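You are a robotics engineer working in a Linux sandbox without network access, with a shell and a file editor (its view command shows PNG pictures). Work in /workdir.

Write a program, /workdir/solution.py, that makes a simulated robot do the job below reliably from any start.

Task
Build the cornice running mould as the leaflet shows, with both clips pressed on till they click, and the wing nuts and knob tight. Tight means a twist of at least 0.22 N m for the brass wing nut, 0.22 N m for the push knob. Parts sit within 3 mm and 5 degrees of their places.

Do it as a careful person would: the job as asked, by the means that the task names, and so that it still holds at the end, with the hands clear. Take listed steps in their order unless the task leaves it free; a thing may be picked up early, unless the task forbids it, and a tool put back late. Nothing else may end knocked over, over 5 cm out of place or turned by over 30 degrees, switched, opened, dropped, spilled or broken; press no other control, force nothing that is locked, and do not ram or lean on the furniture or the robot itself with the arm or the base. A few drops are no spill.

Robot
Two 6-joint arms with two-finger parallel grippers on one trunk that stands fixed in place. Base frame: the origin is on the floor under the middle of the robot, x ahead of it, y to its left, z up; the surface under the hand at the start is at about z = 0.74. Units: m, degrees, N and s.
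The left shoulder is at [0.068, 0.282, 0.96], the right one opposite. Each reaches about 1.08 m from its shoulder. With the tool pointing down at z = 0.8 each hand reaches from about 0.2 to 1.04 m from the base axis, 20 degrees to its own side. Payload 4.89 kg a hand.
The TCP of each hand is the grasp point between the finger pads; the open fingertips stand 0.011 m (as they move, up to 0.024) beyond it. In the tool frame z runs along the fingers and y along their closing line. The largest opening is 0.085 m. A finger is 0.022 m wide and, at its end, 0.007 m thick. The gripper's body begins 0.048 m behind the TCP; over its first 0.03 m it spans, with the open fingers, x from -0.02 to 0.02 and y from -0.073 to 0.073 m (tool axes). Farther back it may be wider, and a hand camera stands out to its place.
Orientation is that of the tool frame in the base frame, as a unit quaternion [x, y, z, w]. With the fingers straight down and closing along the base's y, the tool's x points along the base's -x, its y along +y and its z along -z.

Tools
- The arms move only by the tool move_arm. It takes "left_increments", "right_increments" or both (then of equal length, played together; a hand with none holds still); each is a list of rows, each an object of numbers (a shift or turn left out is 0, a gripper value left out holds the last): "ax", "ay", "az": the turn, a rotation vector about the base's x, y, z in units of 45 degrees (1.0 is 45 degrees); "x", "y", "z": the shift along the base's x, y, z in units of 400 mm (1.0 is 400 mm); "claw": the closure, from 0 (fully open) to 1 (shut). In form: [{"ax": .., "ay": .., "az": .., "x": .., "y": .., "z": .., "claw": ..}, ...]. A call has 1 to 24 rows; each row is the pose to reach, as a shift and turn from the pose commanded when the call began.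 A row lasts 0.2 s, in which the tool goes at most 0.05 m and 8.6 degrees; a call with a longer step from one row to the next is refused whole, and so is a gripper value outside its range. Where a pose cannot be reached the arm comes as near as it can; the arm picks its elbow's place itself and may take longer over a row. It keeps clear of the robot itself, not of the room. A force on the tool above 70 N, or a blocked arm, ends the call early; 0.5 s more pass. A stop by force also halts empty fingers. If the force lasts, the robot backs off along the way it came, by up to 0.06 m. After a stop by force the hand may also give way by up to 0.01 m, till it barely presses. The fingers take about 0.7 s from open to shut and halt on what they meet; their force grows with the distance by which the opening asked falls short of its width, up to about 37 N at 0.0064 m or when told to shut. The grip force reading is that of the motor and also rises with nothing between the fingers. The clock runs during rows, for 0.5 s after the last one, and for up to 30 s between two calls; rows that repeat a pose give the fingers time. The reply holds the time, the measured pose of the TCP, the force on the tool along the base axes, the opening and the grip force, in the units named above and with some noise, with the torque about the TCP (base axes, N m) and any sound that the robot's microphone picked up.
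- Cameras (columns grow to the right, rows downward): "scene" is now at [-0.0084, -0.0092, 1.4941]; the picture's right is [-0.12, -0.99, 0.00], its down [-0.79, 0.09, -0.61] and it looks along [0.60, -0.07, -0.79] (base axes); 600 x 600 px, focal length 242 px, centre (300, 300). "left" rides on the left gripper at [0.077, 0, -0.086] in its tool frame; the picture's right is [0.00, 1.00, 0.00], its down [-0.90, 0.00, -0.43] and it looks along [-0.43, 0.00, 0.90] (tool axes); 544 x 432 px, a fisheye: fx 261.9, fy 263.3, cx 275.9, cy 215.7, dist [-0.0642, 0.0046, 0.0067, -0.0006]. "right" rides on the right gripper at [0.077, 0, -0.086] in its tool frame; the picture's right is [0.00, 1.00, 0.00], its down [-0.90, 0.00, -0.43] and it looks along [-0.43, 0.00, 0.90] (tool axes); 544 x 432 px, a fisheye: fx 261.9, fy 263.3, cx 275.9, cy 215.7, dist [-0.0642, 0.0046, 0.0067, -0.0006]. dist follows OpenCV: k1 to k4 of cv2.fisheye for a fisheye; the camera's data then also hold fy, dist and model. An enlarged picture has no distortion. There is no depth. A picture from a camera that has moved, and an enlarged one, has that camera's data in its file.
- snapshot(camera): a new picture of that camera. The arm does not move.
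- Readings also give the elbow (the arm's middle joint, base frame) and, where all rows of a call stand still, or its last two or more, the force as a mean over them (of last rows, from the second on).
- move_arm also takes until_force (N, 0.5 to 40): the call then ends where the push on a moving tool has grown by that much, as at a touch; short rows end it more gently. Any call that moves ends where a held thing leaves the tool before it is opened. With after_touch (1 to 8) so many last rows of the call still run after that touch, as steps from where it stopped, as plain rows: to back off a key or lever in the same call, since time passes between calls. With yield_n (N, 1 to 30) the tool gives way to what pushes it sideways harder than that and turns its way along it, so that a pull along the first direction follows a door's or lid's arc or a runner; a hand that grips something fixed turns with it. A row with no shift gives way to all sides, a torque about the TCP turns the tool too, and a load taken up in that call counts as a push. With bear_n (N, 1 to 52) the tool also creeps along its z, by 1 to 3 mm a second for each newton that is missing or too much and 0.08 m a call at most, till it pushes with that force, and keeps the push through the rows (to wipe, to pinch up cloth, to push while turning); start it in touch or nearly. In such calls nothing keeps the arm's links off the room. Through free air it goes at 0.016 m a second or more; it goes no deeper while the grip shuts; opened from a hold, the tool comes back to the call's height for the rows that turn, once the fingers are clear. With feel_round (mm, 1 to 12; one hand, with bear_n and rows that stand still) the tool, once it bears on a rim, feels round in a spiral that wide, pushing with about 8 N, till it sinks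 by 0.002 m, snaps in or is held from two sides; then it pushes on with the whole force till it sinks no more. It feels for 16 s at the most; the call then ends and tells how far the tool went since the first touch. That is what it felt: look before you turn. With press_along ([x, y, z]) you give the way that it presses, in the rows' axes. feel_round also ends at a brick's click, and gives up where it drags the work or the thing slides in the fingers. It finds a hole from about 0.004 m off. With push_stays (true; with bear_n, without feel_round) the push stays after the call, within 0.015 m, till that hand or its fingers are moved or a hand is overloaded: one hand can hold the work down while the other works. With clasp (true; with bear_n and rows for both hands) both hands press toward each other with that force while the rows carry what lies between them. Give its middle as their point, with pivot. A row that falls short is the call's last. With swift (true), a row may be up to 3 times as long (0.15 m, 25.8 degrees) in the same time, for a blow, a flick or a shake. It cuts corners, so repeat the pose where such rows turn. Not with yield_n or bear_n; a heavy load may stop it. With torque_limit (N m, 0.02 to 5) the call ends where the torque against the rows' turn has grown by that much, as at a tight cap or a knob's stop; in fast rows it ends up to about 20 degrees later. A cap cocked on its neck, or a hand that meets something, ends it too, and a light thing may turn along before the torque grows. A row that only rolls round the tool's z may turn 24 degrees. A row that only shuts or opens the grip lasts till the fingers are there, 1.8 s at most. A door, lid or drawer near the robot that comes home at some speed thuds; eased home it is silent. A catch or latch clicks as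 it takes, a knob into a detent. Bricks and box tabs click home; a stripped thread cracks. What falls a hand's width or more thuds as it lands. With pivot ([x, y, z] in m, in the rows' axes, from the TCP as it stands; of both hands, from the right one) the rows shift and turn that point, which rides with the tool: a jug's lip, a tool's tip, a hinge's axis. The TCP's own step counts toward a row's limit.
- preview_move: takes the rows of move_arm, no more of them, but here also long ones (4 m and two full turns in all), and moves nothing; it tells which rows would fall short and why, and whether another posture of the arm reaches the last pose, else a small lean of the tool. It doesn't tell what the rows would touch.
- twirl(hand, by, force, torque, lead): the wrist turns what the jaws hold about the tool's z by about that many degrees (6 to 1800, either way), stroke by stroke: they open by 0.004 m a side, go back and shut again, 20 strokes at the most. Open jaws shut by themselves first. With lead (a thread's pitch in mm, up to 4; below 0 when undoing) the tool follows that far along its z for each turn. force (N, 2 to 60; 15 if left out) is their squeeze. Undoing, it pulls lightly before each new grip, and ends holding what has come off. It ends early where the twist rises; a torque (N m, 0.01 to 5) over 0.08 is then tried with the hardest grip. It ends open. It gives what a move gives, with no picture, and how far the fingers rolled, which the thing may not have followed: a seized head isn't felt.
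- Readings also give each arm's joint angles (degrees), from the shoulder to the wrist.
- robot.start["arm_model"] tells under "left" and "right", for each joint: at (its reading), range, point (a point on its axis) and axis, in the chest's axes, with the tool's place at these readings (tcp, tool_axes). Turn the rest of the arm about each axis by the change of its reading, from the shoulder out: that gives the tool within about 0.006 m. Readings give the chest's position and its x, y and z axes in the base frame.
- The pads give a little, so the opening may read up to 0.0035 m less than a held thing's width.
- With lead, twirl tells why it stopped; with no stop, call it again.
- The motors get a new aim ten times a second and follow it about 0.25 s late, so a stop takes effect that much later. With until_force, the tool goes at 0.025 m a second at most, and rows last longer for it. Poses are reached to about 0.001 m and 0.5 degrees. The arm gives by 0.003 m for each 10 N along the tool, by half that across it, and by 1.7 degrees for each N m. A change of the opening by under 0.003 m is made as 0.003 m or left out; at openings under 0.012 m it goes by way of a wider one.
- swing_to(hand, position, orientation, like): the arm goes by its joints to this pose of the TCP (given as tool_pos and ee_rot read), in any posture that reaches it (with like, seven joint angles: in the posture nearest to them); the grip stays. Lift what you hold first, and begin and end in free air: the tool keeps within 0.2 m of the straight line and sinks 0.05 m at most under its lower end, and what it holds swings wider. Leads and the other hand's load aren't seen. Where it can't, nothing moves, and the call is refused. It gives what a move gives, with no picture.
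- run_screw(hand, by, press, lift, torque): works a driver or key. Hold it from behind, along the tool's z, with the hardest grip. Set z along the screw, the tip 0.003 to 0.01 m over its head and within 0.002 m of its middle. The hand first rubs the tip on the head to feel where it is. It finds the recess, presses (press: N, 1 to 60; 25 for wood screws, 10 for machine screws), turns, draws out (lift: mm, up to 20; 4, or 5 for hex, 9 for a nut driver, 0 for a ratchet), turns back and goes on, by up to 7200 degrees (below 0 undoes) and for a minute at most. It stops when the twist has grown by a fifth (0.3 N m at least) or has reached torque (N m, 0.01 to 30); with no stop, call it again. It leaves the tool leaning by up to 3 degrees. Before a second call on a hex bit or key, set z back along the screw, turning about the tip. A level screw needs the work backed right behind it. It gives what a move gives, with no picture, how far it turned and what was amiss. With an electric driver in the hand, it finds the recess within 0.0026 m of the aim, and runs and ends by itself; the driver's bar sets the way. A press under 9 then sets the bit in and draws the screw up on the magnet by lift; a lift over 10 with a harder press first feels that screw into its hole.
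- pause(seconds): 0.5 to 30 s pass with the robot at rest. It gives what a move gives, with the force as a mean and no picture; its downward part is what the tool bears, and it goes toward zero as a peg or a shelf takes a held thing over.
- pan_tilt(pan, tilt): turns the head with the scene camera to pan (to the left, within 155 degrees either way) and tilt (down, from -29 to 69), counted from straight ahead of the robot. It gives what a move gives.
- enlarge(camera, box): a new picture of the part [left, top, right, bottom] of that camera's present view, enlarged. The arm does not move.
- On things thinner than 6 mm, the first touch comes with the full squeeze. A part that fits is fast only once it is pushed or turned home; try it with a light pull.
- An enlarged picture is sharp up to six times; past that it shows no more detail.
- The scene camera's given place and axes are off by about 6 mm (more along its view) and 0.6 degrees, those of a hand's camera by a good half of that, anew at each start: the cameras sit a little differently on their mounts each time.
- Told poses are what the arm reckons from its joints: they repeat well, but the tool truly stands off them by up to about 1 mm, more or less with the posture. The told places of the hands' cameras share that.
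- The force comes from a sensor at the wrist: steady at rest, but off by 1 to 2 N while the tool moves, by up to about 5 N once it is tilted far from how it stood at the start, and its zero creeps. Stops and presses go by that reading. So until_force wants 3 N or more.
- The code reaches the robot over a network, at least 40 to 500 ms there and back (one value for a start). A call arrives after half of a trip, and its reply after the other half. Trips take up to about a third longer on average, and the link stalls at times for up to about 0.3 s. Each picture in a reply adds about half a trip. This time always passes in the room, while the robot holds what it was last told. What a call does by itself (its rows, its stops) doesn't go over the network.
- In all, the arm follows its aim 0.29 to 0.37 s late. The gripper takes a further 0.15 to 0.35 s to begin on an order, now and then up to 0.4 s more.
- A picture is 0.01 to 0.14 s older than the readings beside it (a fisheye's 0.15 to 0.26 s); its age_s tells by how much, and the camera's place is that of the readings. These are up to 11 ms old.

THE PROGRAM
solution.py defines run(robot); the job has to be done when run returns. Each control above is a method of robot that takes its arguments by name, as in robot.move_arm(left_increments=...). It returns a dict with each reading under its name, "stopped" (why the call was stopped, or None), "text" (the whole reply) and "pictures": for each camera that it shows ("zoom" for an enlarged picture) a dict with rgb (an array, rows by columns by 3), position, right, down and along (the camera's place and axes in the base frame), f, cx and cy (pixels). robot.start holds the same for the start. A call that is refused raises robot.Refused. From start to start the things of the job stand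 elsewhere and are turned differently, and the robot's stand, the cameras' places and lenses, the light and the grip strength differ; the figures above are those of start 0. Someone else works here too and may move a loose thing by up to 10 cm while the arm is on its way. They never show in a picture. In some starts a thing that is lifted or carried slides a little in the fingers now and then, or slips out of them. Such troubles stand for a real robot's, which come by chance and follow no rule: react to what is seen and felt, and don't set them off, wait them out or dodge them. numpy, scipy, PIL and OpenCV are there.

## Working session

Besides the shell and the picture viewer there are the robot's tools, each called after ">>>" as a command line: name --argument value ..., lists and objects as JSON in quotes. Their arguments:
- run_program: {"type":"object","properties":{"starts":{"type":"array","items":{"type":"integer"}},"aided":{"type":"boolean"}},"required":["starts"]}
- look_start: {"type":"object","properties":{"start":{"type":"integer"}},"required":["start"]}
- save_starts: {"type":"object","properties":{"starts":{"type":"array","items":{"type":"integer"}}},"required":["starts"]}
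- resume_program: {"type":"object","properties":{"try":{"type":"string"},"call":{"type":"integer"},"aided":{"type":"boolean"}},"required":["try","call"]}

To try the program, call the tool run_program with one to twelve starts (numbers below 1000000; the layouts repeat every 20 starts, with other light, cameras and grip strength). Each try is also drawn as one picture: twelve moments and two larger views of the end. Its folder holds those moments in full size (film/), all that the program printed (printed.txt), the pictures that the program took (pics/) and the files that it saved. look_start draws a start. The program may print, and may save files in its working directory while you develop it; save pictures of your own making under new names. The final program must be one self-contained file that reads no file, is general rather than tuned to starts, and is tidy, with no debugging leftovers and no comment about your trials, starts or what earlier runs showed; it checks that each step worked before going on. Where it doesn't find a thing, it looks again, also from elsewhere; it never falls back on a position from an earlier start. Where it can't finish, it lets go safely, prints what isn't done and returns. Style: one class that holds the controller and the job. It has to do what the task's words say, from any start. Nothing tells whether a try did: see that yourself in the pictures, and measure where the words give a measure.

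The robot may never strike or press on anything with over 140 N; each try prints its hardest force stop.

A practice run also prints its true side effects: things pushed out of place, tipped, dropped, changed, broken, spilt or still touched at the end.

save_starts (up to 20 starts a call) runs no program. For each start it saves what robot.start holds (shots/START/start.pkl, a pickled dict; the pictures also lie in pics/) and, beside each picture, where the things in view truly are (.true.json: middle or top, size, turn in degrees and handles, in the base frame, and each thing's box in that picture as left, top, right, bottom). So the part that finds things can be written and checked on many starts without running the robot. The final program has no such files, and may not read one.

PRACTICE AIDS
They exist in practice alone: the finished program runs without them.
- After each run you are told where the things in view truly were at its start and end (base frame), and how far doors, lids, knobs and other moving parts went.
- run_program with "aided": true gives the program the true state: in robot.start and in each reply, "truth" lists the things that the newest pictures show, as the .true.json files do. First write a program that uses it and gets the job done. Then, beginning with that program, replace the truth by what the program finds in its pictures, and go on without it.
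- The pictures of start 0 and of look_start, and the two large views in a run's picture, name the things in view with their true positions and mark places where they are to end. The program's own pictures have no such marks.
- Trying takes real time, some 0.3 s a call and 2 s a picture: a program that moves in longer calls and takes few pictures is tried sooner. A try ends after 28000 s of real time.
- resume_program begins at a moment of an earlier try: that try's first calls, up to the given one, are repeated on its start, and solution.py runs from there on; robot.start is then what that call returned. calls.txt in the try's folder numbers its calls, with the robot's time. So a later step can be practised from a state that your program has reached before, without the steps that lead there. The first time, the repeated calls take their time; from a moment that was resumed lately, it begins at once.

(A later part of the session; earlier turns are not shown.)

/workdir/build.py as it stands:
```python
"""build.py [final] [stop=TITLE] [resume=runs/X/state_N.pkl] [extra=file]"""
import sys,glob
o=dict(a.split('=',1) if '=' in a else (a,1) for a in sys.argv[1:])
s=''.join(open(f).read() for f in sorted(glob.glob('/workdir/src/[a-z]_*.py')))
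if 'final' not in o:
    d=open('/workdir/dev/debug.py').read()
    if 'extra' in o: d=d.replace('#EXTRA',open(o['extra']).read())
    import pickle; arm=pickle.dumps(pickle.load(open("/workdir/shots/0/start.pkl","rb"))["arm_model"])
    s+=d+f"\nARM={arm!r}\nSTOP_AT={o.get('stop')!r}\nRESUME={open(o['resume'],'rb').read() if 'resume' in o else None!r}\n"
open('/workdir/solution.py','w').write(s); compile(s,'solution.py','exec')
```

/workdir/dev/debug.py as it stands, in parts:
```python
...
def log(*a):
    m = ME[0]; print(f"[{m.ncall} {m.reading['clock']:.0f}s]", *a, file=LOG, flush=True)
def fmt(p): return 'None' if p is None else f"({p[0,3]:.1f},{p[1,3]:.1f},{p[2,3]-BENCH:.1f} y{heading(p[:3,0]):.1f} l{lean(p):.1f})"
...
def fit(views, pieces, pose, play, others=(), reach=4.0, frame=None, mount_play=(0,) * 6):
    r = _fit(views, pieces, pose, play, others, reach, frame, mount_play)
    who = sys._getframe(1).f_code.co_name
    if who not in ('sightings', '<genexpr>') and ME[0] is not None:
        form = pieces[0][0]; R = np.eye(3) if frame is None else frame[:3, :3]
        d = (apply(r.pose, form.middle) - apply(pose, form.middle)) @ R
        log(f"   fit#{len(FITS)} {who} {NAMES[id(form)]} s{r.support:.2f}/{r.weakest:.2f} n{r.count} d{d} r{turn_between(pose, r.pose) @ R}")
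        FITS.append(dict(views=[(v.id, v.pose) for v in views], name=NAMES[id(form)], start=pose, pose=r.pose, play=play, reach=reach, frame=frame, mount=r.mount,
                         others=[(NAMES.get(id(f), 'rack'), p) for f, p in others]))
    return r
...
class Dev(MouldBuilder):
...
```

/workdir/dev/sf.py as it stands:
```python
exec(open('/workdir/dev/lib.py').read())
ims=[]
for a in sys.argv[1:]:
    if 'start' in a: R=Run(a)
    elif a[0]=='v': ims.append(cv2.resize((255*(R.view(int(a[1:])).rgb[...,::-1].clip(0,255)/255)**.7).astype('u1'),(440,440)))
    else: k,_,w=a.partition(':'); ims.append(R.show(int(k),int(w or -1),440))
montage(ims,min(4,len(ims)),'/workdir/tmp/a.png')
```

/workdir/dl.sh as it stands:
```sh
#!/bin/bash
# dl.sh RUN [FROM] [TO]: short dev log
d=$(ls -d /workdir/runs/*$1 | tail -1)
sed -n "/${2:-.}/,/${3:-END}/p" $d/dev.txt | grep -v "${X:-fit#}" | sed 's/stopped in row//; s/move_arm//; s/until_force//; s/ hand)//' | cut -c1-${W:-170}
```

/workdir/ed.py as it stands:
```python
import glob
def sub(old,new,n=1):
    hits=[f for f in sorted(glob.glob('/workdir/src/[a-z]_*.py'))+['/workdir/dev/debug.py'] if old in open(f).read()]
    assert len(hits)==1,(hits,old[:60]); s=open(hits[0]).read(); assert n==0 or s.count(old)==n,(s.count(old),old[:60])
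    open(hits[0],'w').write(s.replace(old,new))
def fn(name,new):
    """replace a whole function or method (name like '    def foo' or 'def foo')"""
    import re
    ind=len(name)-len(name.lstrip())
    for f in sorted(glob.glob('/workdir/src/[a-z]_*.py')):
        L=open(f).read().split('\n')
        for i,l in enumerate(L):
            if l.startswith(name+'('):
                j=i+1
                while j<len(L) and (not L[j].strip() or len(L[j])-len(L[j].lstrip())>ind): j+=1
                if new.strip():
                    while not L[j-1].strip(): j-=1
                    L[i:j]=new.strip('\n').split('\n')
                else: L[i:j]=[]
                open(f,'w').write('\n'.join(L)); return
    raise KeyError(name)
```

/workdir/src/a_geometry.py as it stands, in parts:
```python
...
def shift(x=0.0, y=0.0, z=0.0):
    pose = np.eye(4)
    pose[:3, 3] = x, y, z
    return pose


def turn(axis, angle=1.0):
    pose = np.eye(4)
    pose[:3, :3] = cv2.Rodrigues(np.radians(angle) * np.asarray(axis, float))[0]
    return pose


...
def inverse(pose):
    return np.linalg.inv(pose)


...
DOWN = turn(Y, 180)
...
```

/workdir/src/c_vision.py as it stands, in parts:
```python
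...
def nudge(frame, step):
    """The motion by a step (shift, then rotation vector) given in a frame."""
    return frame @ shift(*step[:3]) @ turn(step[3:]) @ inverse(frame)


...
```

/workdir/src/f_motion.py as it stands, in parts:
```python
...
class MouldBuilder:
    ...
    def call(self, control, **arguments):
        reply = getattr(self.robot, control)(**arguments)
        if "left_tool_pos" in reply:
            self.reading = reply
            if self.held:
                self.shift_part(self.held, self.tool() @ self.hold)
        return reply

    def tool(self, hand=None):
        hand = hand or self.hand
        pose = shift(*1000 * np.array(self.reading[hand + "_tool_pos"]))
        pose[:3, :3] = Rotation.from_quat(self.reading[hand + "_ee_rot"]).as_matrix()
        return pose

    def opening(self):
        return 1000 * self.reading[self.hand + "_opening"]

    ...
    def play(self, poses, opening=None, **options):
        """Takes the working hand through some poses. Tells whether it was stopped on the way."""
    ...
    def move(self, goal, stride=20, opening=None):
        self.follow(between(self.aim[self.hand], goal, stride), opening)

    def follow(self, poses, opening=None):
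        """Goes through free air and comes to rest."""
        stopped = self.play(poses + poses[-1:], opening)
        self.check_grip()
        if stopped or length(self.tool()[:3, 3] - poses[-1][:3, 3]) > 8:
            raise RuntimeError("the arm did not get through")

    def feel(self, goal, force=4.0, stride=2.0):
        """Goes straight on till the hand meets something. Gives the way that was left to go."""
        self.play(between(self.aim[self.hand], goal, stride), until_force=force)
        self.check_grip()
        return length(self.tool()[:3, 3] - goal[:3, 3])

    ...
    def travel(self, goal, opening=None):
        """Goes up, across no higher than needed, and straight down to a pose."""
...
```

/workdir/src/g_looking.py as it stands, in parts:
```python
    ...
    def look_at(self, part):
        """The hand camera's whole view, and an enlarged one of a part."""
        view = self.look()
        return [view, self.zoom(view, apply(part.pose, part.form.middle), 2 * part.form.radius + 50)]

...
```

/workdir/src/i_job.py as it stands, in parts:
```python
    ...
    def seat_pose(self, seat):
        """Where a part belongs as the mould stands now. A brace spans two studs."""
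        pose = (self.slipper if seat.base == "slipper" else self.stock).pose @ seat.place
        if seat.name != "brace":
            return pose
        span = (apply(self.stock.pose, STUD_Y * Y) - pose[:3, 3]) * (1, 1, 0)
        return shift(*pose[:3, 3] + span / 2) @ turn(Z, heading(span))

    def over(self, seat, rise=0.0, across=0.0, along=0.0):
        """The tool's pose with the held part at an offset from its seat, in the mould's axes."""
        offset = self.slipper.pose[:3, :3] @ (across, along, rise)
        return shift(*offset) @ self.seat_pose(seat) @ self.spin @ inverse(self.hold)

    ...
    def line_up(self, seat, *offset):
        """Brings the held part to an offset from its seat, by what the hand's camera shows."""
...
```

```bash
cd /workdir && X=zzzz W=200 ./dl.sh 013_start4 | head -60; ls runs/013_start4 runs/013_start4/pics | head -40; python3 dev/sf.py 013_start4 61 61:0 v3
```

```text
[0 393s] STEP inner clip
[2 393s]  plan clip (572.1,168.2,0.0 y-119.0 l0.0) -> left c6.0 w20.8 o43 (572.1,168.2,26.3 y-29.0 l0.0) (434.2,50.2,95.3 y-1.4 l0.0)
[8 399s]    fit#0 measure clip s0.50/0.42 n538 d[ 0.8 -0.4 -1.4] r[-0.6  2.9  0.5]
[8 399s]    fit#1 measure clip s0.50/0.42 n538 d[-0.  -0.  -0.1] r[-0.   0.6 -0.1]
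[8 399s]    fit#2 measure clip s0.49/0.37 n538 d[ 0.2 -0.   0. ] r[-0.   0.   0.5]
[8 399s]    fit#3 best_face clip s0.40/0.30 n634 d[ 0.2 -0.1  0. ] r[ 0.  -0.  -0.4]
[8 399s]    fit#4 best_face clip s0.40/0.30 n634 d[ 0.2 -0.1  0. ] r[ 0.  -0.  -0.4]
[8 399s]    fit#5 best_face clip s0.48/0.37 n538 d[-0.  0.  0.] r[-0.   0.   0.1]
[8 399s]    fit#6 best_face clip s0.48/0.36 n538 d[-0.  0.  0.] r[-0.   0.   0.1]
[8 399s]    fit#7 best_face clip s0.54/0.51 n646 d[-0.3  0.3  0. ] r[-0. -0. -2.]
[8 399s]    fit#8 best_face clip s0.54/0.44 n600 d[-0.6  0.3  0. ] r[ 0.   0.  -1.7]
[8 399s]    fit#9 best_face clip s0.54/0.44 n600 d[-0.6  0.3  0. ] r[ 0.  -0.  -1.7]
[8 399s]    fit#10 best_face clip s0.56/0.53 n674 d[-0.4  0.2  0. ] r[-0.   0.  -2.4]
[8 399s]    fit#11 best_face clip s0.60/0.52 n518 d[ 0.2 -0.2  0. ] r[-0.  -0.  -2.4]
[8 399s]    fit#12 best_face clip s0.56/0.53 n674 d[-0.4  0.2  0. ] r[ 0.   0.  -2.4]
[8 399s]    fit#13 best_face clip s0.54/0.51 n646 d[-0.3  0.3  0. ] r[ 0. -0. -2.]
[8 399s]    fit#14 best_face clip s0.60/0.52 n518 d[ 0.2 -0.2  0. ] r[-0.   0.  -2.4]
[8 399s]    fit#15 best_face clip s0.40/0.32 n634 d[-0.9  0.1  0. ] r[ 0.  -0.  -0.2]
[8 399s]    fit#16 best_face clip s0.53/0.44 n592 d[ 0.  -0.1  0. ] r[ 0.  -0.  -2.2]
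[8 399s]    fit#17 best_face clip s0.73/0.67 n518 d[-0.4  0.1  0. ] r[ 0.  -0.  -2.5]
[8 399s]    fit#18 best_face clip s0.73/0.67 n518 d[-0.4  0.1  0. ] r[ 0.  -0.  -2.5]
[8 399s]    fit#19 best_face clip s0.54/0.46 n558 d[-0.6  0.3  0. ] r[ 0.  -0.  -1.4]
[8 399s]    fit#20 best_face clip s0.42/0.30 n632 d[ 0.3 -0.1  0. ] r[ 0.  -0.  -0.6]
[8 399s]    fit#21 best_face clip s0.42/0.30 n632 d[ 0.3 -0.1  0. ] r[-0.   0.  -0.6]
[8 399s]    fit#22 best_face clip s0.40/0.32 n634 d[-0.9  0.1  0. ] r[ 0.  -0.  -0.2]
[8 399s]    fit#23 best_face clip s0.53/0.44 n592 d[ 0.  -0.1  0. ] r[ 0.   0.  -2.2]
[8 399s]    fit#24 best_face clip s0.54/0.46 n558 d[-0.6  0.3  0. ] r[-0.  -0.  -1.4]
[8 399s]    fit#25 best_face clip s0.53/0.50 n676 d[-0.3  0.3  0. ] r[ 0.  -0.  -2.1]
[8 399s]    fit#26 best_face clip s0.53/0.50 n676 d[-0.3  0.3  0. ] r[ 0.  -0.  -2.1]
[8 399s]    fit#27 confirm green pillar s0.92/0.92 n126 d[-0.1 -0.6  0. ] r[0.  0.  1.2]
[8 399s]  take clip False o42.9
[10 399s]  plan clip (572.6,167.9,0.0 y-30.5 l0.0) -> left c6.5 w20.8 o43 (572.6,167.9,26.3 y59.5 l0.0) (434.2,50.2,95.3 y-1.4 l0.0)
[16 406s]    fit#28 measure clip s0.78/0.73 n534 d[ 0.4  0.4 -1.3] r[0.6 0.1 0.6]
[16 406s]    fit#29 measure clip s0.78/0.73 n534 d[-0.  0. -0.] r[-0.  0. -0.]
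[16 406s]    fit#30 measure clip s0.70/0.57 n538 d[-0.3 -0.5  0. ] r[-0.  -0.   0.3]
[16 406s]    fit#31 best_face clip s0.46/0.38 n636 d[0.4 0.4 0. ] r[ 0.   0.  -0.1]
[16 406s]    fit#32 best_face clip s0.46/0.38 n636 d[0.4 0.5 0. ] r[ 0.   0.  -0.2]
[16 406s]    fit#33 best_face clip s0.70/0.57 n538 d[-0.  0.  0.] r[-0.  -0.   0.1]
[16 406s]    fit#34 best_face clip s0.70/0.57 n538 d[0. 0. 0.] r[-0. -0.  0.]
[16 406s]    fit#35 best_face clip s0.41/0.33 n672 d[-0.   0.5  0. ] r[ 0.  -0.  -0.5]
[16 406s]    fit#36 best_face clip s0.51/0.40 n596 d[0.  0.2 0. ] r[-0.   0.  -0.8]
[16 406s]    fit#37 best_face clip s0.51/0.41 n596 d[0.  0.2 0. ] r[ 0.   0.  -0.8]
[16 406s]    fit#38 best_face clip s0.41/0.33 n644 d[0.5 0.3 0. ] r[-0.  -0.  -0.3]
[16 406s]    fit#39 best_face clip s0.60/0.45 n518 d[-0.1  0.3  0. ] r[ 0.  -0.  -0.5]
[16 406s]    fit#40 best_face clip s0.41/0.33 n644 d[0.5 0.3 0. ] r[-0.   0.  -0.3]
[16 406s]    fit#41 best_face clip s0.41/0.33 n672 d[-0.   0.5  0. ] r[ 0.   0.  -0.5]
[16 406s]    fit#42 best_face clip s0.60/0.45 n518 d[-0.1  0.3  0. ] r[-0.  -0.  -0.5]
[16 406s]    fit#43 best_face clip s0.51/0.40 n634 d[-0. -0.  0.] r[-0.  -0.   0.2]
[16 406s]    fit#44 best_face clip s0.51/0.37 n552 d[0.3 0.  0. ] r[ 0.   0.  -0.5]
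[16 406s]    fit#45 best_face clip s0.53/0.44 n518 d[0.2 0.4 0. ] r[ 0.   0.  -1.5]
[16 406s]    fit#46 best_face clip s0.53/0.45 n518 d[0.2 0.4 0. ] r[ 0.   0.  -1.5]
[16 406s]    fit#47 best_face clip s0.54/0.43 n602 d[-0.1  0.3  0. ] r[ 0.   0.  -0.6]
[16 406s]    fit#48 best_face clip s0.46/0.39 n632 d[0.2 0.2 0. ] r[-0. -0.  0.]
[16 406s]    fit#49 best_face clip s0.46/0.39 n632 d[0.1 0.2 0. ] r[0. 0. 0.]
[16 406s]    fit#50 best_face clip s0.51/0.40 n634 d[-0. -0.  0.] r[-0.  -0.   0.2]
[16 406s]    fit#51 best_face clip s0.51/0.36 n552 d[0.3 0.  0. ] r[-0.   0.  -0.5]
[16 406s]    fit#52 best_face clip s0.54/0.43 n602 d[-0.1  0.3  0. ] r[ 0.  -0.  -0.6]
[16 406s]    fit#53 best_face clip s0.43/0.36 n678 d[0.2 0.4 0. ] r[ 0.   0.  -1.1]
[16 406s]    fit#54 best_face clip s0.43/0.37 n678 d[0.2 0.4 0. ] r[ 0.   0.  -1.2]
[20 415s]  take clip True o20.8
runs/013_start4:
calls.txt
dev.txt
film
film.png
log.pkl
pics
printed.txt
solution.py
state_0.pkl
state_134.pkl
state_204.pkl
state_265.pkl
state_326.pkl
state_69.pkl

runs/013_start4/pics:
274_left.json
274_left.png
278_left.json
278_left.png
279_zoom.json
279_zoom.png
281_left.json
281_left.png
282_zoom.json
282_zoom.png
286_left.json
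286_left.png
287_zoom.json
287_zoom.png
289_left.json
289_left.png
290_zoom.json
290_zoom.png
298_left.json
298_left.png
299_zoom.json
299_zoom.png
302_left.json
```

View /workdir/tmp/a.png

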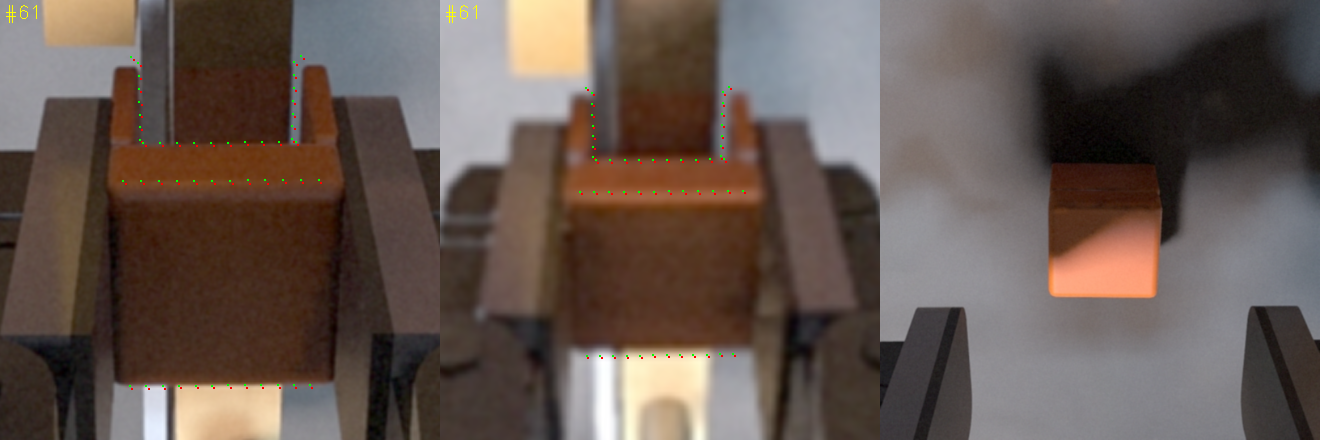

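```bash
cd /workdir && sed -i "s/if who not in ('sightings', '<genexpr>')/if who not in ('sightings', '<genexpr>', 'best_face')/" dev/debug.py; X=best_face W=200 ./dl.sh 013_start4 "take clip True" "did not get" | head -42; ls start0 start0/pics tmp | head -60
```

```text
[20 415s]  take clip True o20.8
[24 419s]    fit#55 confirm slipper s0.83/0.83 n360 d[ 0.4 -0.2  0. ] r[0.  0.  0.1]
[24 419s]    fit#56 confirm stock s0.77/0.71 n247 d[ 0.1 -0.5  0. ] r[ 0.   0.  -0.3]
[24 419s]    fit#57 watch_hold clip s0.71/0.61 n100 d[ 0.3 -0.2  0. ] r[ 0.  0. -0.]
[24 419s]    fit#58 watch_hold clip s0.72/0.65 n100 d[-0.2 -0.1  0.3] r[ 0.  -0.3 -0. ]
[25 421s]  line_up (41,) err [-0.  -0.2 -0.5]
[28 423s]    fit#59 confirm slipper s0.81/0.81 n357 d[-0.3 -0.   0. ] r[ 0.  0. -0.]
[28 423s]    fit#60 confirm stock s0.80/0.80 n173 d[ 0.2 -0.   0. ] r[0. 0. 0.]
[28 423s]    fit#61 watch_hold clip s0.76/0.72 n100 d[ 0.3 -0.2  0. ] r[ 0.   0.  -0.1]
[28 423s]    fit#62 watch_hold clip s0.80/0.78 n100 d[-0.1 -0.   0.1] r[ 0.  -0.3 -0. ]
[29 425s]  line_up (20, 0, 0) err [-0.2 -0.5 -0. ]
[30 427s]    {'': 6} (434.9,49.5,111.5 y-2.1 l0.4) F[-0.6, 0.7, 0.5] M[-0.1, -0.1, 0.03] o20.8  5 (left: touch 
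[34 429s]    fit#63 confirm slipper s0.80/0.80 n357 d[0.2 0.  0. ] r[0. 0. 0.]
[34 429s]    fit#64 confirm stock s0.84/0.81 n177 d[-0.1  0.   0. ] r[ 0.   0.  -0.1]
[34 429s]    fit#65 watch_hold clip s0.77/0.72 n100 d[ 0.2 -0.1  0. ] r[ 0.  0. -0.]
[34 429s]    fit#66 watch_hold clip s0.81/0.77 n102 d[-0.3 -0.   0.3] r[ 0.  -0.4  0. ]
[35 431s]  line_up (20, 0, 0) err [-0.2  0.6 -0. ]
[36 433s]    {'': 6} (435.2,50.3,111.5 y-1.9 l0.5) F[-0.8, 0.4, -0.3] M[-0.05, -0.12, 0.02] o20.8  5 (left: touch 
[40 435s]    fit#67 confirm slipper s0.81/0.81 n357 d[-0.   0.1  0. ] r[ 0.  0. -0.]
[40 435s]    fit#68 confirm stock s0.84/0.79 n169 d[0.  0.1 0. ] r[0. 0. 0.]
[40 435s]    fit#69 watch_hold clip s0.82/0.77 n100 d[-0.2  0.3  0. ] r[-0.   0.   0.1]
[40 435s]    fit#70 watch_hold clip s0.83/0.80 n100 d[-0.1  0.1  0.1] r[-0.  -0.1  0. ]
[41 436s]  line_up (20, 1.2, 0) err [0.2 0.4 0.2]
[42 438s]    {'': 6} (435.2,48.4,111.8 y-1.5 l0.1) F[-1.0, 0.3, 0.2] M[-0.02, -0.15, 0.02] o20.8  5 (left: touch 
[46 440s]    fit#71 confirm slipper s0.80/0.80 n357 d[0.2 0.1 0. ] r[0. 0. 0.]
[46 440s]    fit#72 confirm stock s0.74/0.63 n173 d[-0.1 -0.3  0. ] r[ 0.   0.  -0.2]
[46 440s]    fit#73 watch_hold clip s0.80/0.76 n100 d[-0.1  0.1  0. ] r[-0.  0.  0.]
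[46 440s]    fit#74 watch_hold clip s0.80/0.76 n100 d[0. 0. 0.] r[ 0.   0.1 -0. ]
[47 442s]  line_up (20, -1.2, 0) err [-0.2  0.5 -0.1]
[48 444s]    {'': 6} (434.9,49.8,111.5 y-2.1 l0.3) F[-0.5, 0.1, 0.8] M[-0.01, -0.1, 0.03] o20.8  5 (left: touch 
[52 446s]    fit#75 confirm slipper s0.80/0.80 n356 d[-0.1 -0.2  0. ] r[ 0.  0. -0.]
[52 446s]    fit#76 confirm stock s0.84/0.80 n175 d[0.1 0.3 0. ] r[0.  0.  0.3]
[52 446s]    fit#77 watch_hold clip s0.76/0.73 n100 d[ 0.1 -0.2  0. ] r[ 0.  0. -0.]
[52 446s]    fit#78 watch_hold clip s0.80/0.77 n100 d[-0.1 -0.1  0.2] r[ 0.  -0.2  0. ]
[53 448s]  line_up (20, 0, 1.2) err [-0.3 -0.3  0.2]
[54 450s]    {'': 6} (436.2,49.8,111.7 y-1.6 l0.2) F[-0.9, 0.0, 0.3] M[-0.02, -0.13, 0.02] o20.8  5 (left: touch 
[58 452s]    fit#79 confirm slipper s0.80/0.80 n357 d[ 0.  -0.2  0. ] r[0. 0. 0.]
[58 452s]    fit#80 confirm stock s0.83/0.80 n173 d[0.  0.1 0. ] r[ 0.  0. -0.]
[58 452s]    fit#81 watch_hold clip s0.72/0.66 n104 d[-0.1 -0.2  0. ] r[ 0.  -0.  -0.1]
[58 452s]    fit#82 watch_hold clip s0.80/0.75 n102 d[-0.3 -0.3  0.3] r[ 0.  -0.2 -0. ]
[59 454s]  line_up (20, 0, -1.2) err [ 0.3 -0.1 -0.2]
[60 456s]    {'': 6} (434.2,49.9,111.3 y-1.6 l0.2) F[-0.7, 0.2, 0.6] M[-0.02, -0.1, 0.01] o20.8  5 (left: touch 
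start0:
pics

start0/pics:
000_left.json
000_left.png
000_right.json
000_right.png
000_scene.json
000_scene.png

tmp:
a.png
b.png
cal.pkl
d20.png
d21.png
d22.png
d23.png
d24.png
d26.png
d27.png
d29.png
d31.png
d33.png
d34.png
d37.png
leaf.png
mount0_right.pkl
o1
```

View /workdir/tmp/leaf.png

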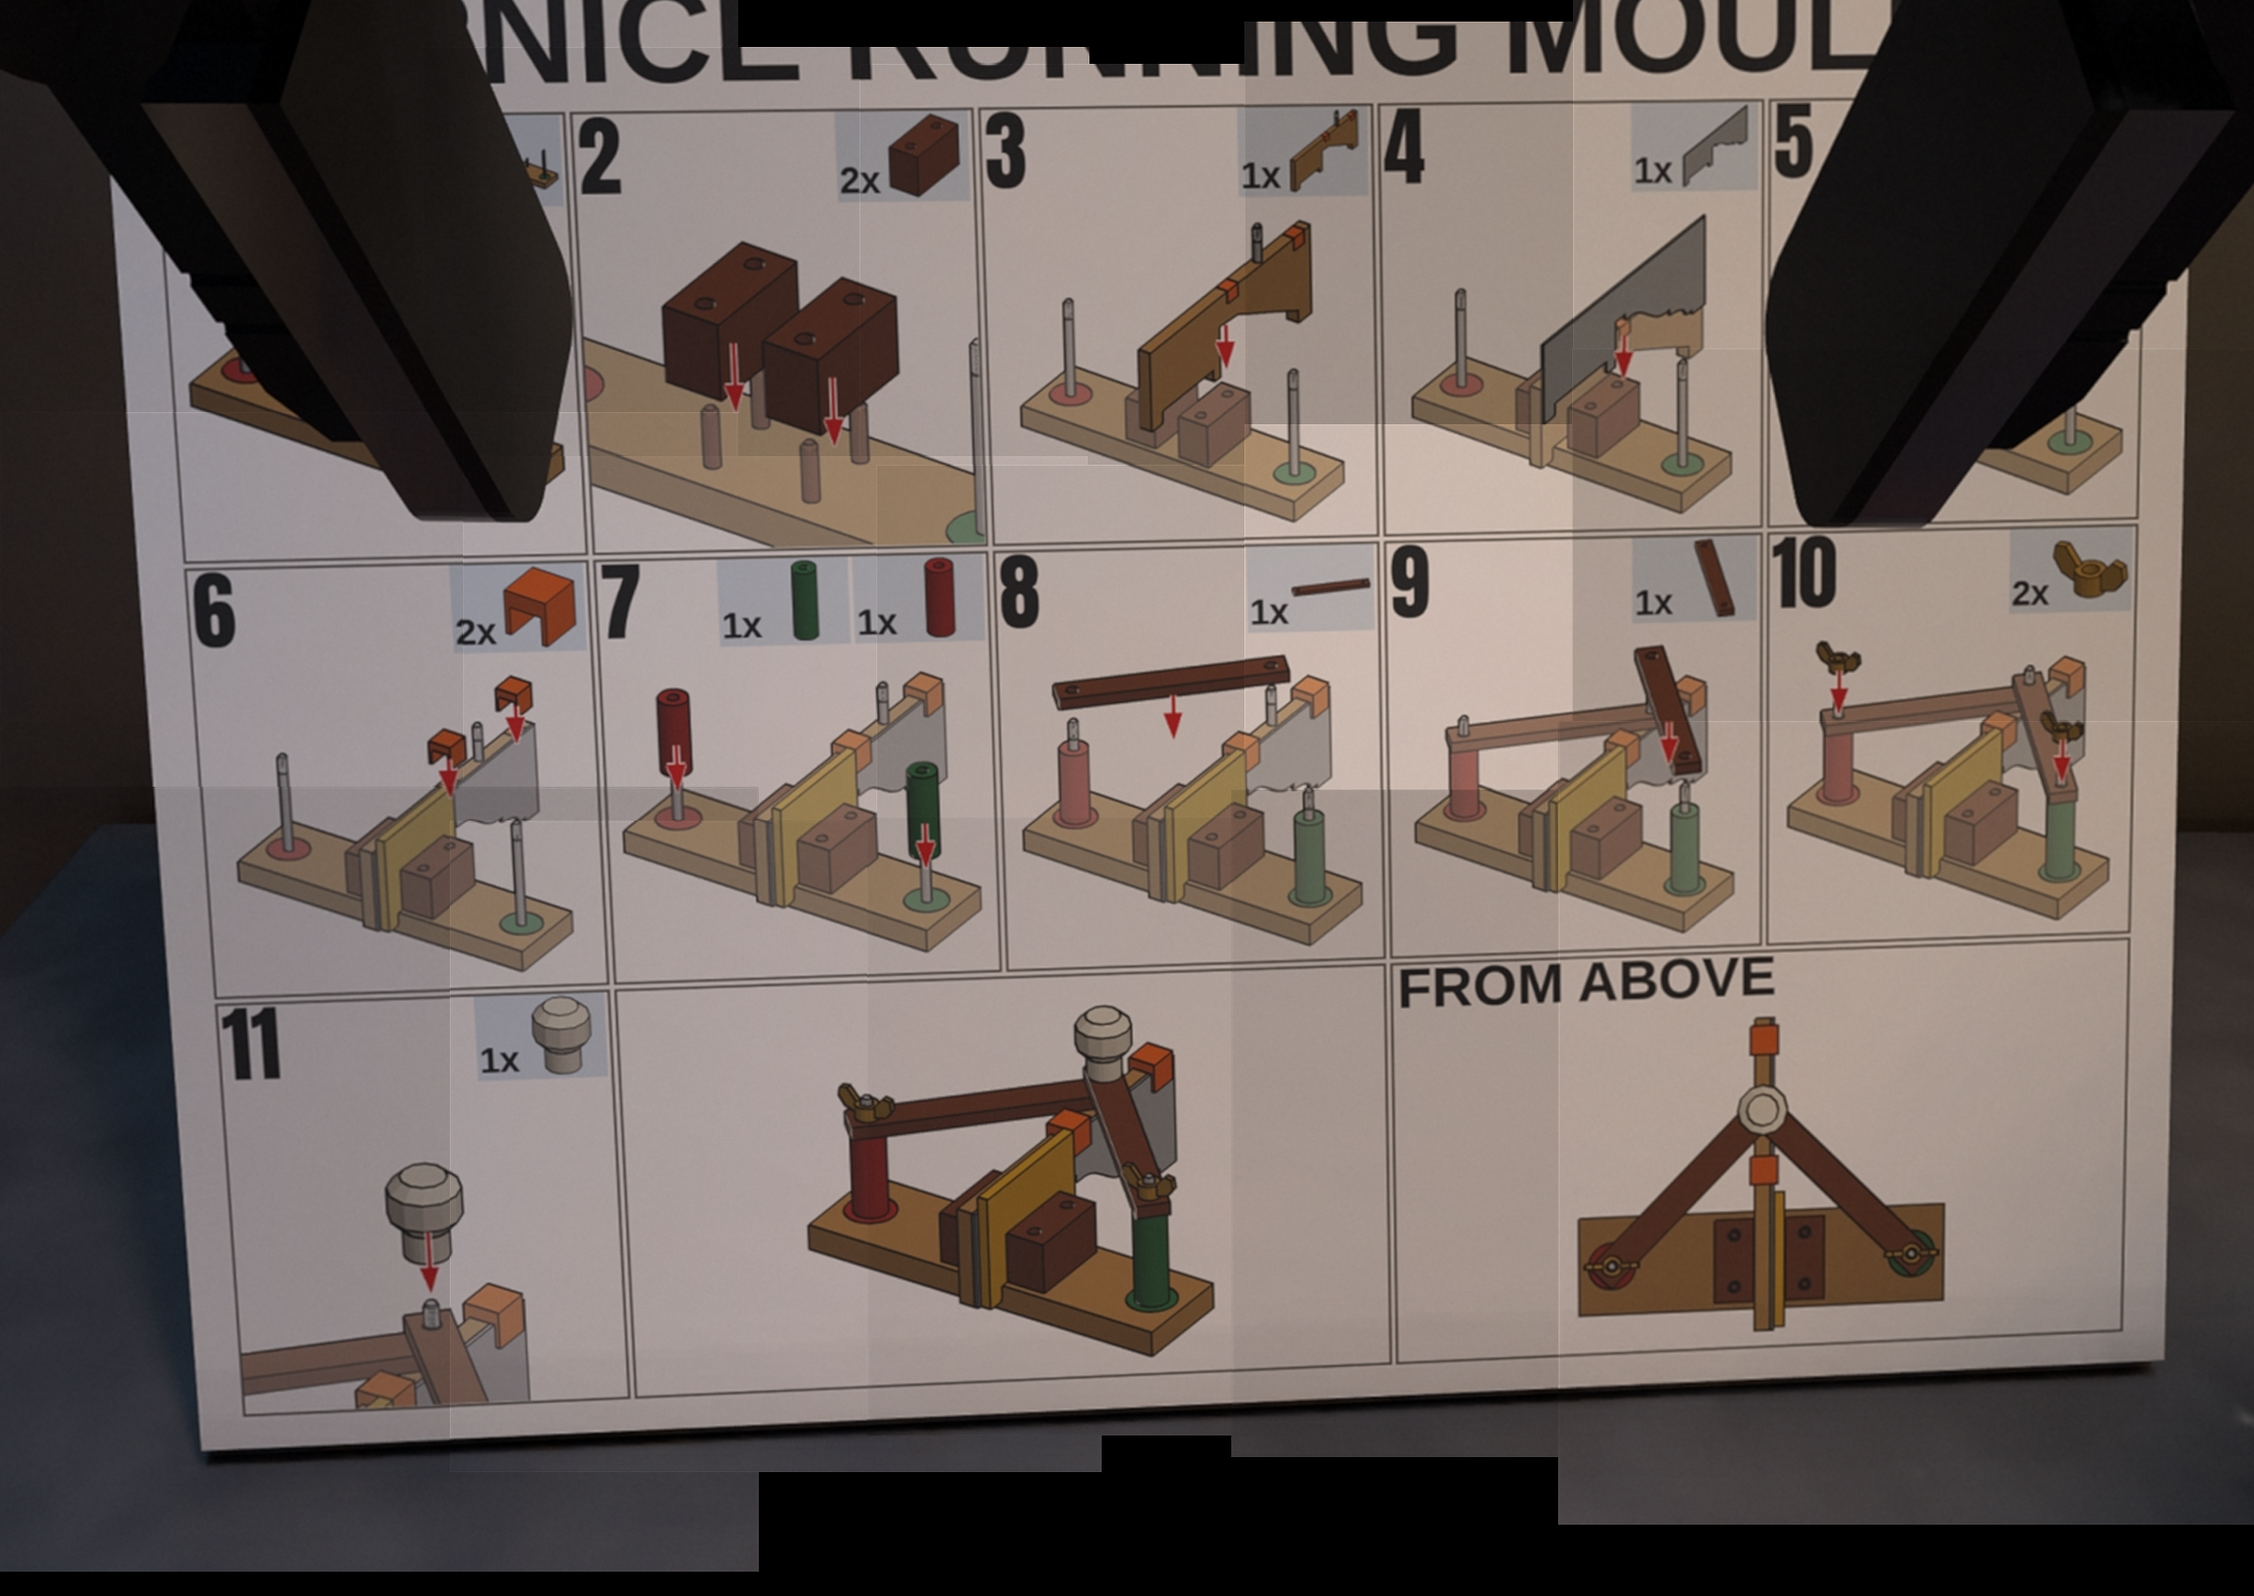

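```bash
cd /workdir && grep -n "bear_n" runs/013_start4/dev.txt | cut -c1-400; grep -n "bear" runs/013_start4/calls.txt | cut -c1-600 | head -3; head -c 600 runs/013_start4/calls.txt
```

```text
205:[130 536s]   move_arm {'bear_n': 28} (433.5,49.0,110.7 y-1.7 l0.7) F[-4.8, -0.2, 28.0] M[-0.26, -0.02, -0.02] o21.3  
1 1.2 s pan_tilt
2 3.1 s move_arm
3 5.1 s move_arm
4 5.2 s snapshot
5 5.4 s enlarge
6 5.6 s enlarge
7 5.8 s enlarge
8 21.7 s move_arm
9 25.3 s move_arm
10 25.4 s snapshot
11 29.1 s move_arm
12 29.2 s snapshot
13 32.9 s move_arm
14 33.0 s snapshot
15 36.6 s move_arm
16 36.8 s snapshot
17 42.4 s move_arm
18 44.0 s move_arm
19 48.6 s move_arm
20 48.7 s snapshot
21 52.4 s move_arm
22 52.5 s snapshot
23 56.1 s move_arm
24 56.2 s snapshot
25 59.9 s move_arm
26 60.0 s snapshot
27 65.8 s move_arm
28 67.1 s move_arm
29 69.9 s move_arm
30 70.0 s snapshot
31 70.2 s enlarge
32 70.4 s enlarge
33 70.6 s enl
```

```bash
cd /workdir && sed -n '196,212p' runs/013_start4/dev.txt | grep -v "fit#" | cut -c1-420
cat > tmp/x1.py <<'EOF'
def tell(s, tag):
    h = s.hand; r = s.reading
    log('   >>', tag, fmt(s.tool() @ DOWN), 'aim', fmt(s.aim[h] @ DOWN), 'F', r[h + '_wrist_force'], 'M', r[h + '_moment'], f'o{s.opening():.1f}')
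def text(s):
    t = s.reading['text']; log('   TEXT', ' | '.join(l for l in t.split('\n') if not l.startswith(('left_', 'right_', 'chest', 'head', 'clock')))[:500])
def press_clip(s, seat):
    s.travel(s.over(seat, seat.rise + 25)); s.line_up(seat, seat.rise + 25); s.line_up(seat, seat.rise + 5)
    def canted(rise, across, angle):
        tip = s.seat_pose(seat) @ shift(8 + across, 0, rise)
        return nudge(tip, np.array([0, 0, 0, 0, angle, 0])) @ s.over(seat, rise, across)
    s.move(canted(seat.rise + 3, 5, 15)); tell(s, 'canted')
    left = s.feel(canted(seat.rise - 7, 5, 15), 3, 1.0); tell(s, f'touch left {left:.1f}')
    s.move(canted(seat.rise - 3, 5, 15), 2); tell(s, 'up')
    s.move(canted(seat.rise - 3, -1.8, 15), 1.5); tell(s, 'swept'); s.look_at(s.held)
    s.follow([canted(seat.rise - 3, -1.8, a) for a in (12, 9, 6, 3, 0)]); tell(s, 'upright'); s.look_at(s.held)
    left = s.feel(s.over(seat, -2, -0.5), 8, 1.0); tell(s, f'down left {left:.1f}'); text(s); s.look_at(s.held)
    s.play([s.aim[s.hand]] * 15, bear_n=28); tell(s, 'borne'); text(s)
    s.call('pause', seconds=0.5); tell(s, 'paused'); s.look_at(s.held)
    s.call('move_arm', **{s.hand + '_increments': [{}] * 2}); tell(s, 'still')
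    s.aim[s.hand] = s.tool()
Dev.press_clip = press_clip
EOF
python3 build.py "stop=red pillar" resume=runs/011_start4/state_238.pkl extra=tmp/x1.py
```

```text
[122 525s]  line_up (20, 0, 1.2) err [-0.5 -0.1  0.1]
[128 531s]  line_up (20, 0, -1.2) err [-0.1 -0.4 -1. ]
[129 532s]  enter (0, -1.2)
[130 536s]   move_arm {'bear_n': 28} (433.5,49.0,110.7 y-1.7 l0.7) F[-4.8, -0.2, 28.0] M[-0.26, -0.02, -0.02] o21.3  
[132 540s] !! follow the arm did not get through (432.5,50.4,149.4 y-1.6 l0.5) ]
left joints allow a turn about the tool's z of: [200.0, -140.0]
chest position: [0.0, 0.0, 0.9599]
chest axes: [[1.0, 0.0, -0.0001], [0.0, 1.0, 0.0], [0.0001, 0.0, 1.0]]
head pan, tilt: [-0.1, 59.9]
[134 543s] STEP outer clip
[137 547s]  plan clip (530.3,-223.2,0.0 y-31.1 l0.0) -> right c6.5 w20.8 o43 (530.3,-223.2,26.3 y58.9 l0.0) (533.7,46.8,95.3 y-1.7 l0.0)
```

>>> resume_program --try "011_start4" --call 238

```text
start 4: the program ran to its end; ended at 518 s after 101 calls; force stops 0; side effects: none; picture: runs/014_start4/film.png
truly, at the start (base frame, m): mould slipper middle [0.365, 0.053, 0.8], turned -92.0 degrees; cheek block middle [0.249, -0.12, 0.76], turned -90.0 degrees; cheek block middle [0.293, -0.264, 0.76], turned 79.0 degrees; mould stock middle [0.435, 0.26, 0.811], turned -90.0 degrees; zinc cornice profile middle [0.435, 0.32, 0.794], turned -90.0 degrees; packing piece middle [0.37, 0.38, 0.805], turned -90.0 degrees; red pillar middle [0.413, -0.242, 0.772], turned -149.0 degrees; brace middle [0.474, -0.094, 0.745], turned -89.0 degrees; green pillar middle [0.592, 0.037, 0.777], turned 128.0 degrees; brace middle [0.582, -0.094, 0.745], turned -102.0 degrees; saddle clip middle [0.528, 0.109, 0.751], turned 82.0 degrees; saddle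 clip middle [0.529, 0.036, 0.751], turned -116.0 degrees; brass wing nut middle [0.27, 0.064, 0.75], turned 178.0 degrees; brass wing nut middle [0.233, -0.024, 0.75], turned 116.0 degrees; push knob middle [0.359, -0.192, 0.763], turned 113.0 degrees; running mould leaflet middle [0.745, 0.124, 0.873], turned -89.0 degrees
truly, at the end (base frame, m): mould slipper middle [0.366, 0.052, 0.8], turned -92.0 degrees; cheek block middle [0.366, 0.074, 0.78], turned -91.0 degrees; cheek block middle [0.365, 0.02, 0.78], turned -91.0 degrees; mould stock middle [0.432, 0.051, 0.799], turned -91.0 degrees; zinc cornice profile middle [0.43, 0.043, 0.782], turned -91.0 degrees; packing piece middle [0.366, 0.039, 0.793], turned -91.0 degrees; red pillar middle [0.413, -0.242, 0.772], turned -149.0 degrees; brace middle [0.501, -0.308, 0.745], turned 180.0 degrees; green pillar middle [0.592, 0.037, 0.777], turned 128.0 degrees; brace middle [0.582, -0.094, 0.745], turned -102.0 degrees; saddle clip middle [0.436, 0.05, 0.822], turned 89.0 degrees; saddle clip middle [0.535, 0.048, 0.822], turned -91.0 degrees; brass wing nut middle [0.27, 0.064, 0.75], turned 178.0 degrees; brass wing nut middle [0.233, -0.024, 0.75], turned 116.0 degrees; push knob middle [0.359, -0.192, 0.763], turned 113.0 degrees; running mould leaflet middle [0.745, 0.124, 0.873], turned -89.0 degrees
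Setback: the arm did not get through.
Setback: the arm did not get through.
```

```bash
cd /workdir && W=330 ./dl.sh 014_start4 | cut -c1-330 | head -50
```

```text
[0 393s] STEP inner clip
[2 393s]  plan clip (572.1,168.2,0.0 y-119.0 l0.0) -> left c6.0 w20.8 o43 (572.1,168.2,26.3 y-29.0 l0.0) (434.2,50.2,95.3 y-1.4 l0.0)
[8 399s]  take clip False o42.9
[10 399s]  plan clip (572.6,167.8,0.0 y-30.6 l0.0) -> left c6.5 w20.8 o43 (572.6,167.8,26.3 y59.4 l0.0) (434.2,50.2,95.3 y-1.4 l0.0)
[20 415s]  take clip True o21.3
[25 422s]  line_up (41,) err [-0.5  0.1  0.1]
[29 425s]  line_up (21,) err [ 0.  -0.3  0.1]
[30 427s]    >> canted (434.2,37.4,115.6 y-2.0 l14.9) aim (434.1,37.6,115.3 y-1.8 l15.0) F [-0.1, 0.7, -0.7] M [-0.06, 0.0, 0.02] o21.3
[31 430s]    {'': 3} (434.4,38.0,108.0 y-2.0 l14.9) F[0.3, 0.2, 0.1] M[0.0, 0.01, 0.03] o21.3  11 (left: touch 
[31 430s]    >> touch left 2.9 (434.4,38.0,108.0 y-2.0 l14.9) aim (434.1,37.8,108.0 y-1.8 l15.0) F [0.3, 0.2, 0.1] M [0.0, 0.01, 0.03] o21.3
[32 431s]    >> up (434.4,38.0,109.2 y-1.5 l15.1) aim (434.1,37.8,109.2 y-1.6 l15.0) F [0.4, 0.2, -0.4] M [0.0, 0.06, 0.03] o20.8
[33 433s]    >> swept (434.3,43.9,109.3 y-1.5 l14.9) aim (434.2,44.3,109.2 y-1.6 l15.0) F [-0.5, -0.4, -1.1] M [-0.07, -0.09, -0.02] o20.8
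[36 435s]    >> upright (434.1,51.3,108.6 y-1.6 l0.1) aim (434.3,51.4,108.1 y-1.6 l0.0) F [-0.6, -0.5, -0.1] M [0.05, -0.09, 0.02] o20.8
[39 439s]    {'': 8} (434.2,50.4,98.5 y-1.6 l0.0) F[-1.3, -0.2, 1.0] M[-0.05, -0.16, 0.03] o20.8  16 (left: touch 
[39 439s]    >> down left 5.6 (434.2,50.4,98.5 y-1.6 l0.0) aim (434.3,50.2,98.5 y-1.6 l0.0) F [-1.3, -0.2, 1.0] M [-0.05, -0.16, 0.03] o20.8
[39 439s]    TEXT left joints allow a turn about the tool's z of: [200.0, -140.0] |  16 (left: the force on the tool changed by as much as was asked; the commanded pose now lies on the row's line, as far along as the tool got
[42 443s]    {'bear_n': 28} (434.0,49.5,96.8 y-1.6 l0.4) F[-6.4, -1.9, 26.8] M[-0.06, 0.02, 0.03] o20.8  {'heard': 'snap'}
[42 443s]    >> borne (434.0,49.5,96.8 y-1.6 l0.4) aim (434.3,50.2,96.8 y-1.6 l0.0) F [-6.4, -1.9, 26.8] M [-0.06, 0.02, 0.03] o20.8
[42 443s]    TEXT left joints allow a turn about the tool's z of: [200.0, -140.0] | heard: snap
[43 444s]   pause {'seconds': 0.5} (434.1,49.6,96.8 y-1.6 l0.4) F[-5.9, -1.6, 26.8] M[-0.1, 0.05, 0.03] o20.8  
[43 444s]    >> paused (434.1,49.6,96.8 y-1.6 l0.4) aim (434.3,50.2,96.8 y-1.6 l0.0) F [-5.9, -1.6, 26.8] M [-0.1, 0.05, 0.03] o20.8
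[46 446s]    >> still (434.1,49.6,96.8 y-1.6 l0.4) aim (434.3,50.2,96.8 y-1.6 l0.0) F [-6.0, -1.5, 26.9] M [-0.09, 0.02, 0.03] o20.8
[48 449s] !! follow the arm did not get through (434.1,50.8,135.5 y-1.6 l0.2)  1.3789]
left joints allow a turn about the tool's z of: [200.0, -140.0]
chest position: [0.0, 0.0, 0.9599]
chest axes: [[1.0, 0.0, 0.0], [0.0, 1.0, 0.0], [0.0, 0.0, 1.0]]
head pan, tilt: [-0.1, 59.9]
[50 452s] STEP outer clip
[53 456s]  plan clip (530.3,-223.2,0.0 y-31.1 l0.0) -> right c6.5 w20.8 o43 (530.3,-223.2,26.3 y58.9 l0.0) (533.7,46.6,95.3 y-1.7 l0.0)
[59 463s]  take clip False o42.4
[61 463s]  plan clip (530.3,-223.3,0.0 y60.6 l0.0) -> right c6.3 w20.8 o43 (530.3,-223.3,26.3 y-29.4 l0.0) (533.7,46.6,95.3 y-1.7 l0.0)
[71 481s]  take clip True o20.8
[76 487s]  line_up (41,) err [-0.5 -0.3 -0.3]
[80 491s]  line_up (21,) err [ 0.2 -0.3  0.7]
[81 492s]    >> canted (534.4,35.2,115.9 y-1.5 l15.1) aim (534.4,35.2,115.8 y-1.5 l15.0) F [0.2, 0.5, 0.5] M [-0.11, 0.06, 0.0] o20.8
[82 495s]    {'': 3} (535.0,35.4,108.6 y-1.5 l15.2) F[0.9, -0.1, 1.0] M[-0.02, 0.13, 0.08] o20.8  11 (right: touch 
[82 495s]    >> touch left 2.8 (535.0,35.4,108.6 y-1.5 l15.2) aim (534.6,35.3,108.6 y-1.5 l15.1) F [0.9, -0.1, 1.0] M [-0.02, 0.13, 0.08] o20.8
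[83 496s]    >> up (533.9,35.3,109.7 y-1.5 l15.1) aim (534.3,35.3,109.8 y-1.5 l15.0) F [0.7, 0.3, 0.7] M [-0.1, 0.11, 0.03] o20.8
[84 498s]    >> swept (534.3,42.2,109.7 y-1.5 l15.1) aim (534.5,42.1,109.8 y-1.5 l15.0) F [0.6, -0.7, 0.1] M [0.07, 0.07, 0.03] o20.8
[87 500s]    >> upright (534.9,49.1,109.0 y-1.6 l0.3) aim (534.8,49.2,108.7 y-1.5 l0.1) F [-0.2, -0.6, 0.1] M [0.06, -0.04, 0.01] o20.8
[90 505s]    {'': 8} (534.7,48.3,98.7 y-1.6 l0.1) F[0.6, -0.1, 1.5] M[-0.01, 0.15, 0.02] o20.8  16 (right: touch 
[90 505s]    >> down left 5.1 (534.7,48.3,98.7 y-1.6 l0.1) aim (534.7,48.0,98.7 y-1.5 l0.0) F [0.6, -0.1, 1.5] M [-0.01, 0.15, 0.02] o20.8
[90 505s]    TEXT right joints allow a turn about the tool's z of: [140.0, -210.0] |  16 (right: the force on the tool changed by as much as was asked; the commanded pose now lies on the row's line, as far along as the tool got
[93 509s]    {'bear_n': 28} (534.9,49.5,97.5 y-1.4 l0.3) F[-5.9, -3.7, 29.2] M[-0.18, 0.21, 0.08] o20.8  {'heard': 'snap'}
[93 509s]    >> borne (534.9,49.5,97.5 y-1.4 l0.3) aim (534.7,48.0,97.5 y-1.5 l0.0) F [-5.9, -3.7, 29.2] M [-0.18, 0.21, 0.08] o20.8
[93 509s]    TEXT right joints allow a turn about the tool's z of: [140.0, -210.0] | heard: snap
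[94 510s]   pause {'seconds': 0.5} (535.1,49.6,97.5 y-1.4 l0.3) F[-5.2, -3.2, 29.0] M[-0.19, 0.23, 0.1] o20.8  
[94 510s]    >> paused (535.1,49.6,97.5 y-1.4 l0.3) aim (534.7,48.0,97.5 y-1.5 l0.0) F [-5.2, -3.2, 29.0] M [-0.19, 0.23, 0.1] o20.8
[97 511s]    >> still (535.3,49.7,97.4 y-1.4 l0.3) aim (534.7,48.0,97.5 y-1.5 l0.0) F [-4.6, -3.2, 29.3] M [-0.15, 0.25, 0.1] o20.8
[99 515s] !! follow the arm did not get through (534.5,48.6,134.7 y-1.4 l0.3) ht joints allow a turn about the tool's z of: [140.0, -210.0]
```

```bash
cd /workdir && python3 - <<'EOF'
from ed import *
fn("    def press_clip", '''
    def press_clip(self, seat):
        """The clip goes on canted, so that its lower leg draws the zinc against the stock."""
        def canted(rise, across, angle=15):
            leg = self.seat_pose(seat) @ shift(8 + across, 0, rise)
            return leg @ turn(Y, angle) @ inverse(leg) @ self.over(seat, rise, across)

        self.travel(self.over(seat, seat.rise + 25))
        self.line_up(seat, seat.rise + 25)
        for across in -1.5, -0.7, -2.3:
            self.line_up(seat, seat.rise + 5)
            self.move(canted(seat.rise + 3, 5))
            rise = seat.rise - 5.8 + self.feel(canted(seat.rise - 7, 5), 3, 1)
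            self.move(canted(rise, 5))
            self.move(canted(rise, across), 1.5)
            self.follow([canted(rise, across, angle) for angle in range(12, -1, -3)])
            if self.feel(self.over(seat, 6, across / 3), 8, 1) < 2:
                self.feel(self.over(seat, -14), 28, 1)
                return
            self.move(self.over(seat, seat.rise + 5, across))
        raise RuntimeError(f"the {seat.title} did not go on")
''')
EOF
python3 build.py "stop=red side's wing nut" resume=runs/011_start4/state_238.pkl
```

```text
(no output)
```

>>> resume_program --try "011_start4" --call 238

```text
start 4: the program ran to its end; ended at 678 s after 211 calls; force stops 0; side effects: none; picture: runs/015_start4/film.png
truly, at the start (base frame, m): mould slipper middle [0.365, 0.053, 0.8], turned -92.0 degrees; cheek block middle [0.249, -0.12, 0.76], turned -90.0 degrees; cheek block middle [0.293, -0.264, 0.76], turned 79.0 degrees; mould stock middle [0.435, 0.26, 0.811], turned -90.0 degrees; zinc cornice profile middle [0.435, 0.32, 0.794], turned -90.0 degrees; packing piece middle [0.37, 0.38, 0.805], turned -90.0 degrees; red pillar middle [0.413, -0.242, 0.772], turned -149.0 degrees; brace middle [0.474, -0.094, 0.745], turned -89.0 degrees; green pillar middle [0.592, 0.037, 0.777], turned 128.0 degrees; brace middle [0.582, -0.094, 0.745], turned -102.0 degrees; saddle clip middle [0.528, 0.109, 0.751], turned 82.0 degrees; saddle clip middle [0.529, 0.036, 0.751], turned -116.0 degrees; brass wing nut middle [0.27, 0.064, 0.75], turned 178.0 degrees; brass wing nut middle [0.233, -0.024, 0.75], turned 116.0 degrees; push knob middle [0.359, -0.192, 0.763], turned 113.0 degrees; running mould leaflet middle [0.745, 0.124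, 0.873], turned -89.0 degrees
truly, at the end (base frame, m): mould slipper middle [0.365, 0.052, 0.8], turned -92.0 degrees; cheek block middle [0.366, 0.074, 0.78], turned -91.0 degrees; cheek block middle [0.364, 0.02, 0.78], turned -92.0 degrees; mould stock middle [0.43, 0.052, 0.799], turned -91.0 degrees; zinc cornice profile middle [0.43, 0.044, 0.783], turned -91.0 degrees; packing piece middle [0.365, 0.039, 0.793], turned -91.0 degrees; red pillar middle [0.368, 0.167, 0.792], turned -112.0 degrees; brace middle [0.421, -0.006, 0.841], turned -136.0 degrees; green pillar middle [0.361, -0.063, 0.797], turned 169.0 degrees; brace middle [0.425, 0.109, 0.836], turned -46.0 degrees; saddle clip middle [0.434, 0.05, 0.822], turned 89.0 degrees; saddle clip middle [0.533, 0.049, 0.822], turned -91.0 degrees; brass wing nut middle [0.27, 0.064, 0.75], turned 178.0 degrees; brass wing nut middle [0.233, -0.024, 0.75], turned 116.0 degrees; push knob middle [0.359, -0.192, 0.763], turned 113.0 degrees; running mould leaflet middle [0.745, 0.124, 0.873], turned -89.0 degrees
Setback: the fingers did not close on the clip.
```

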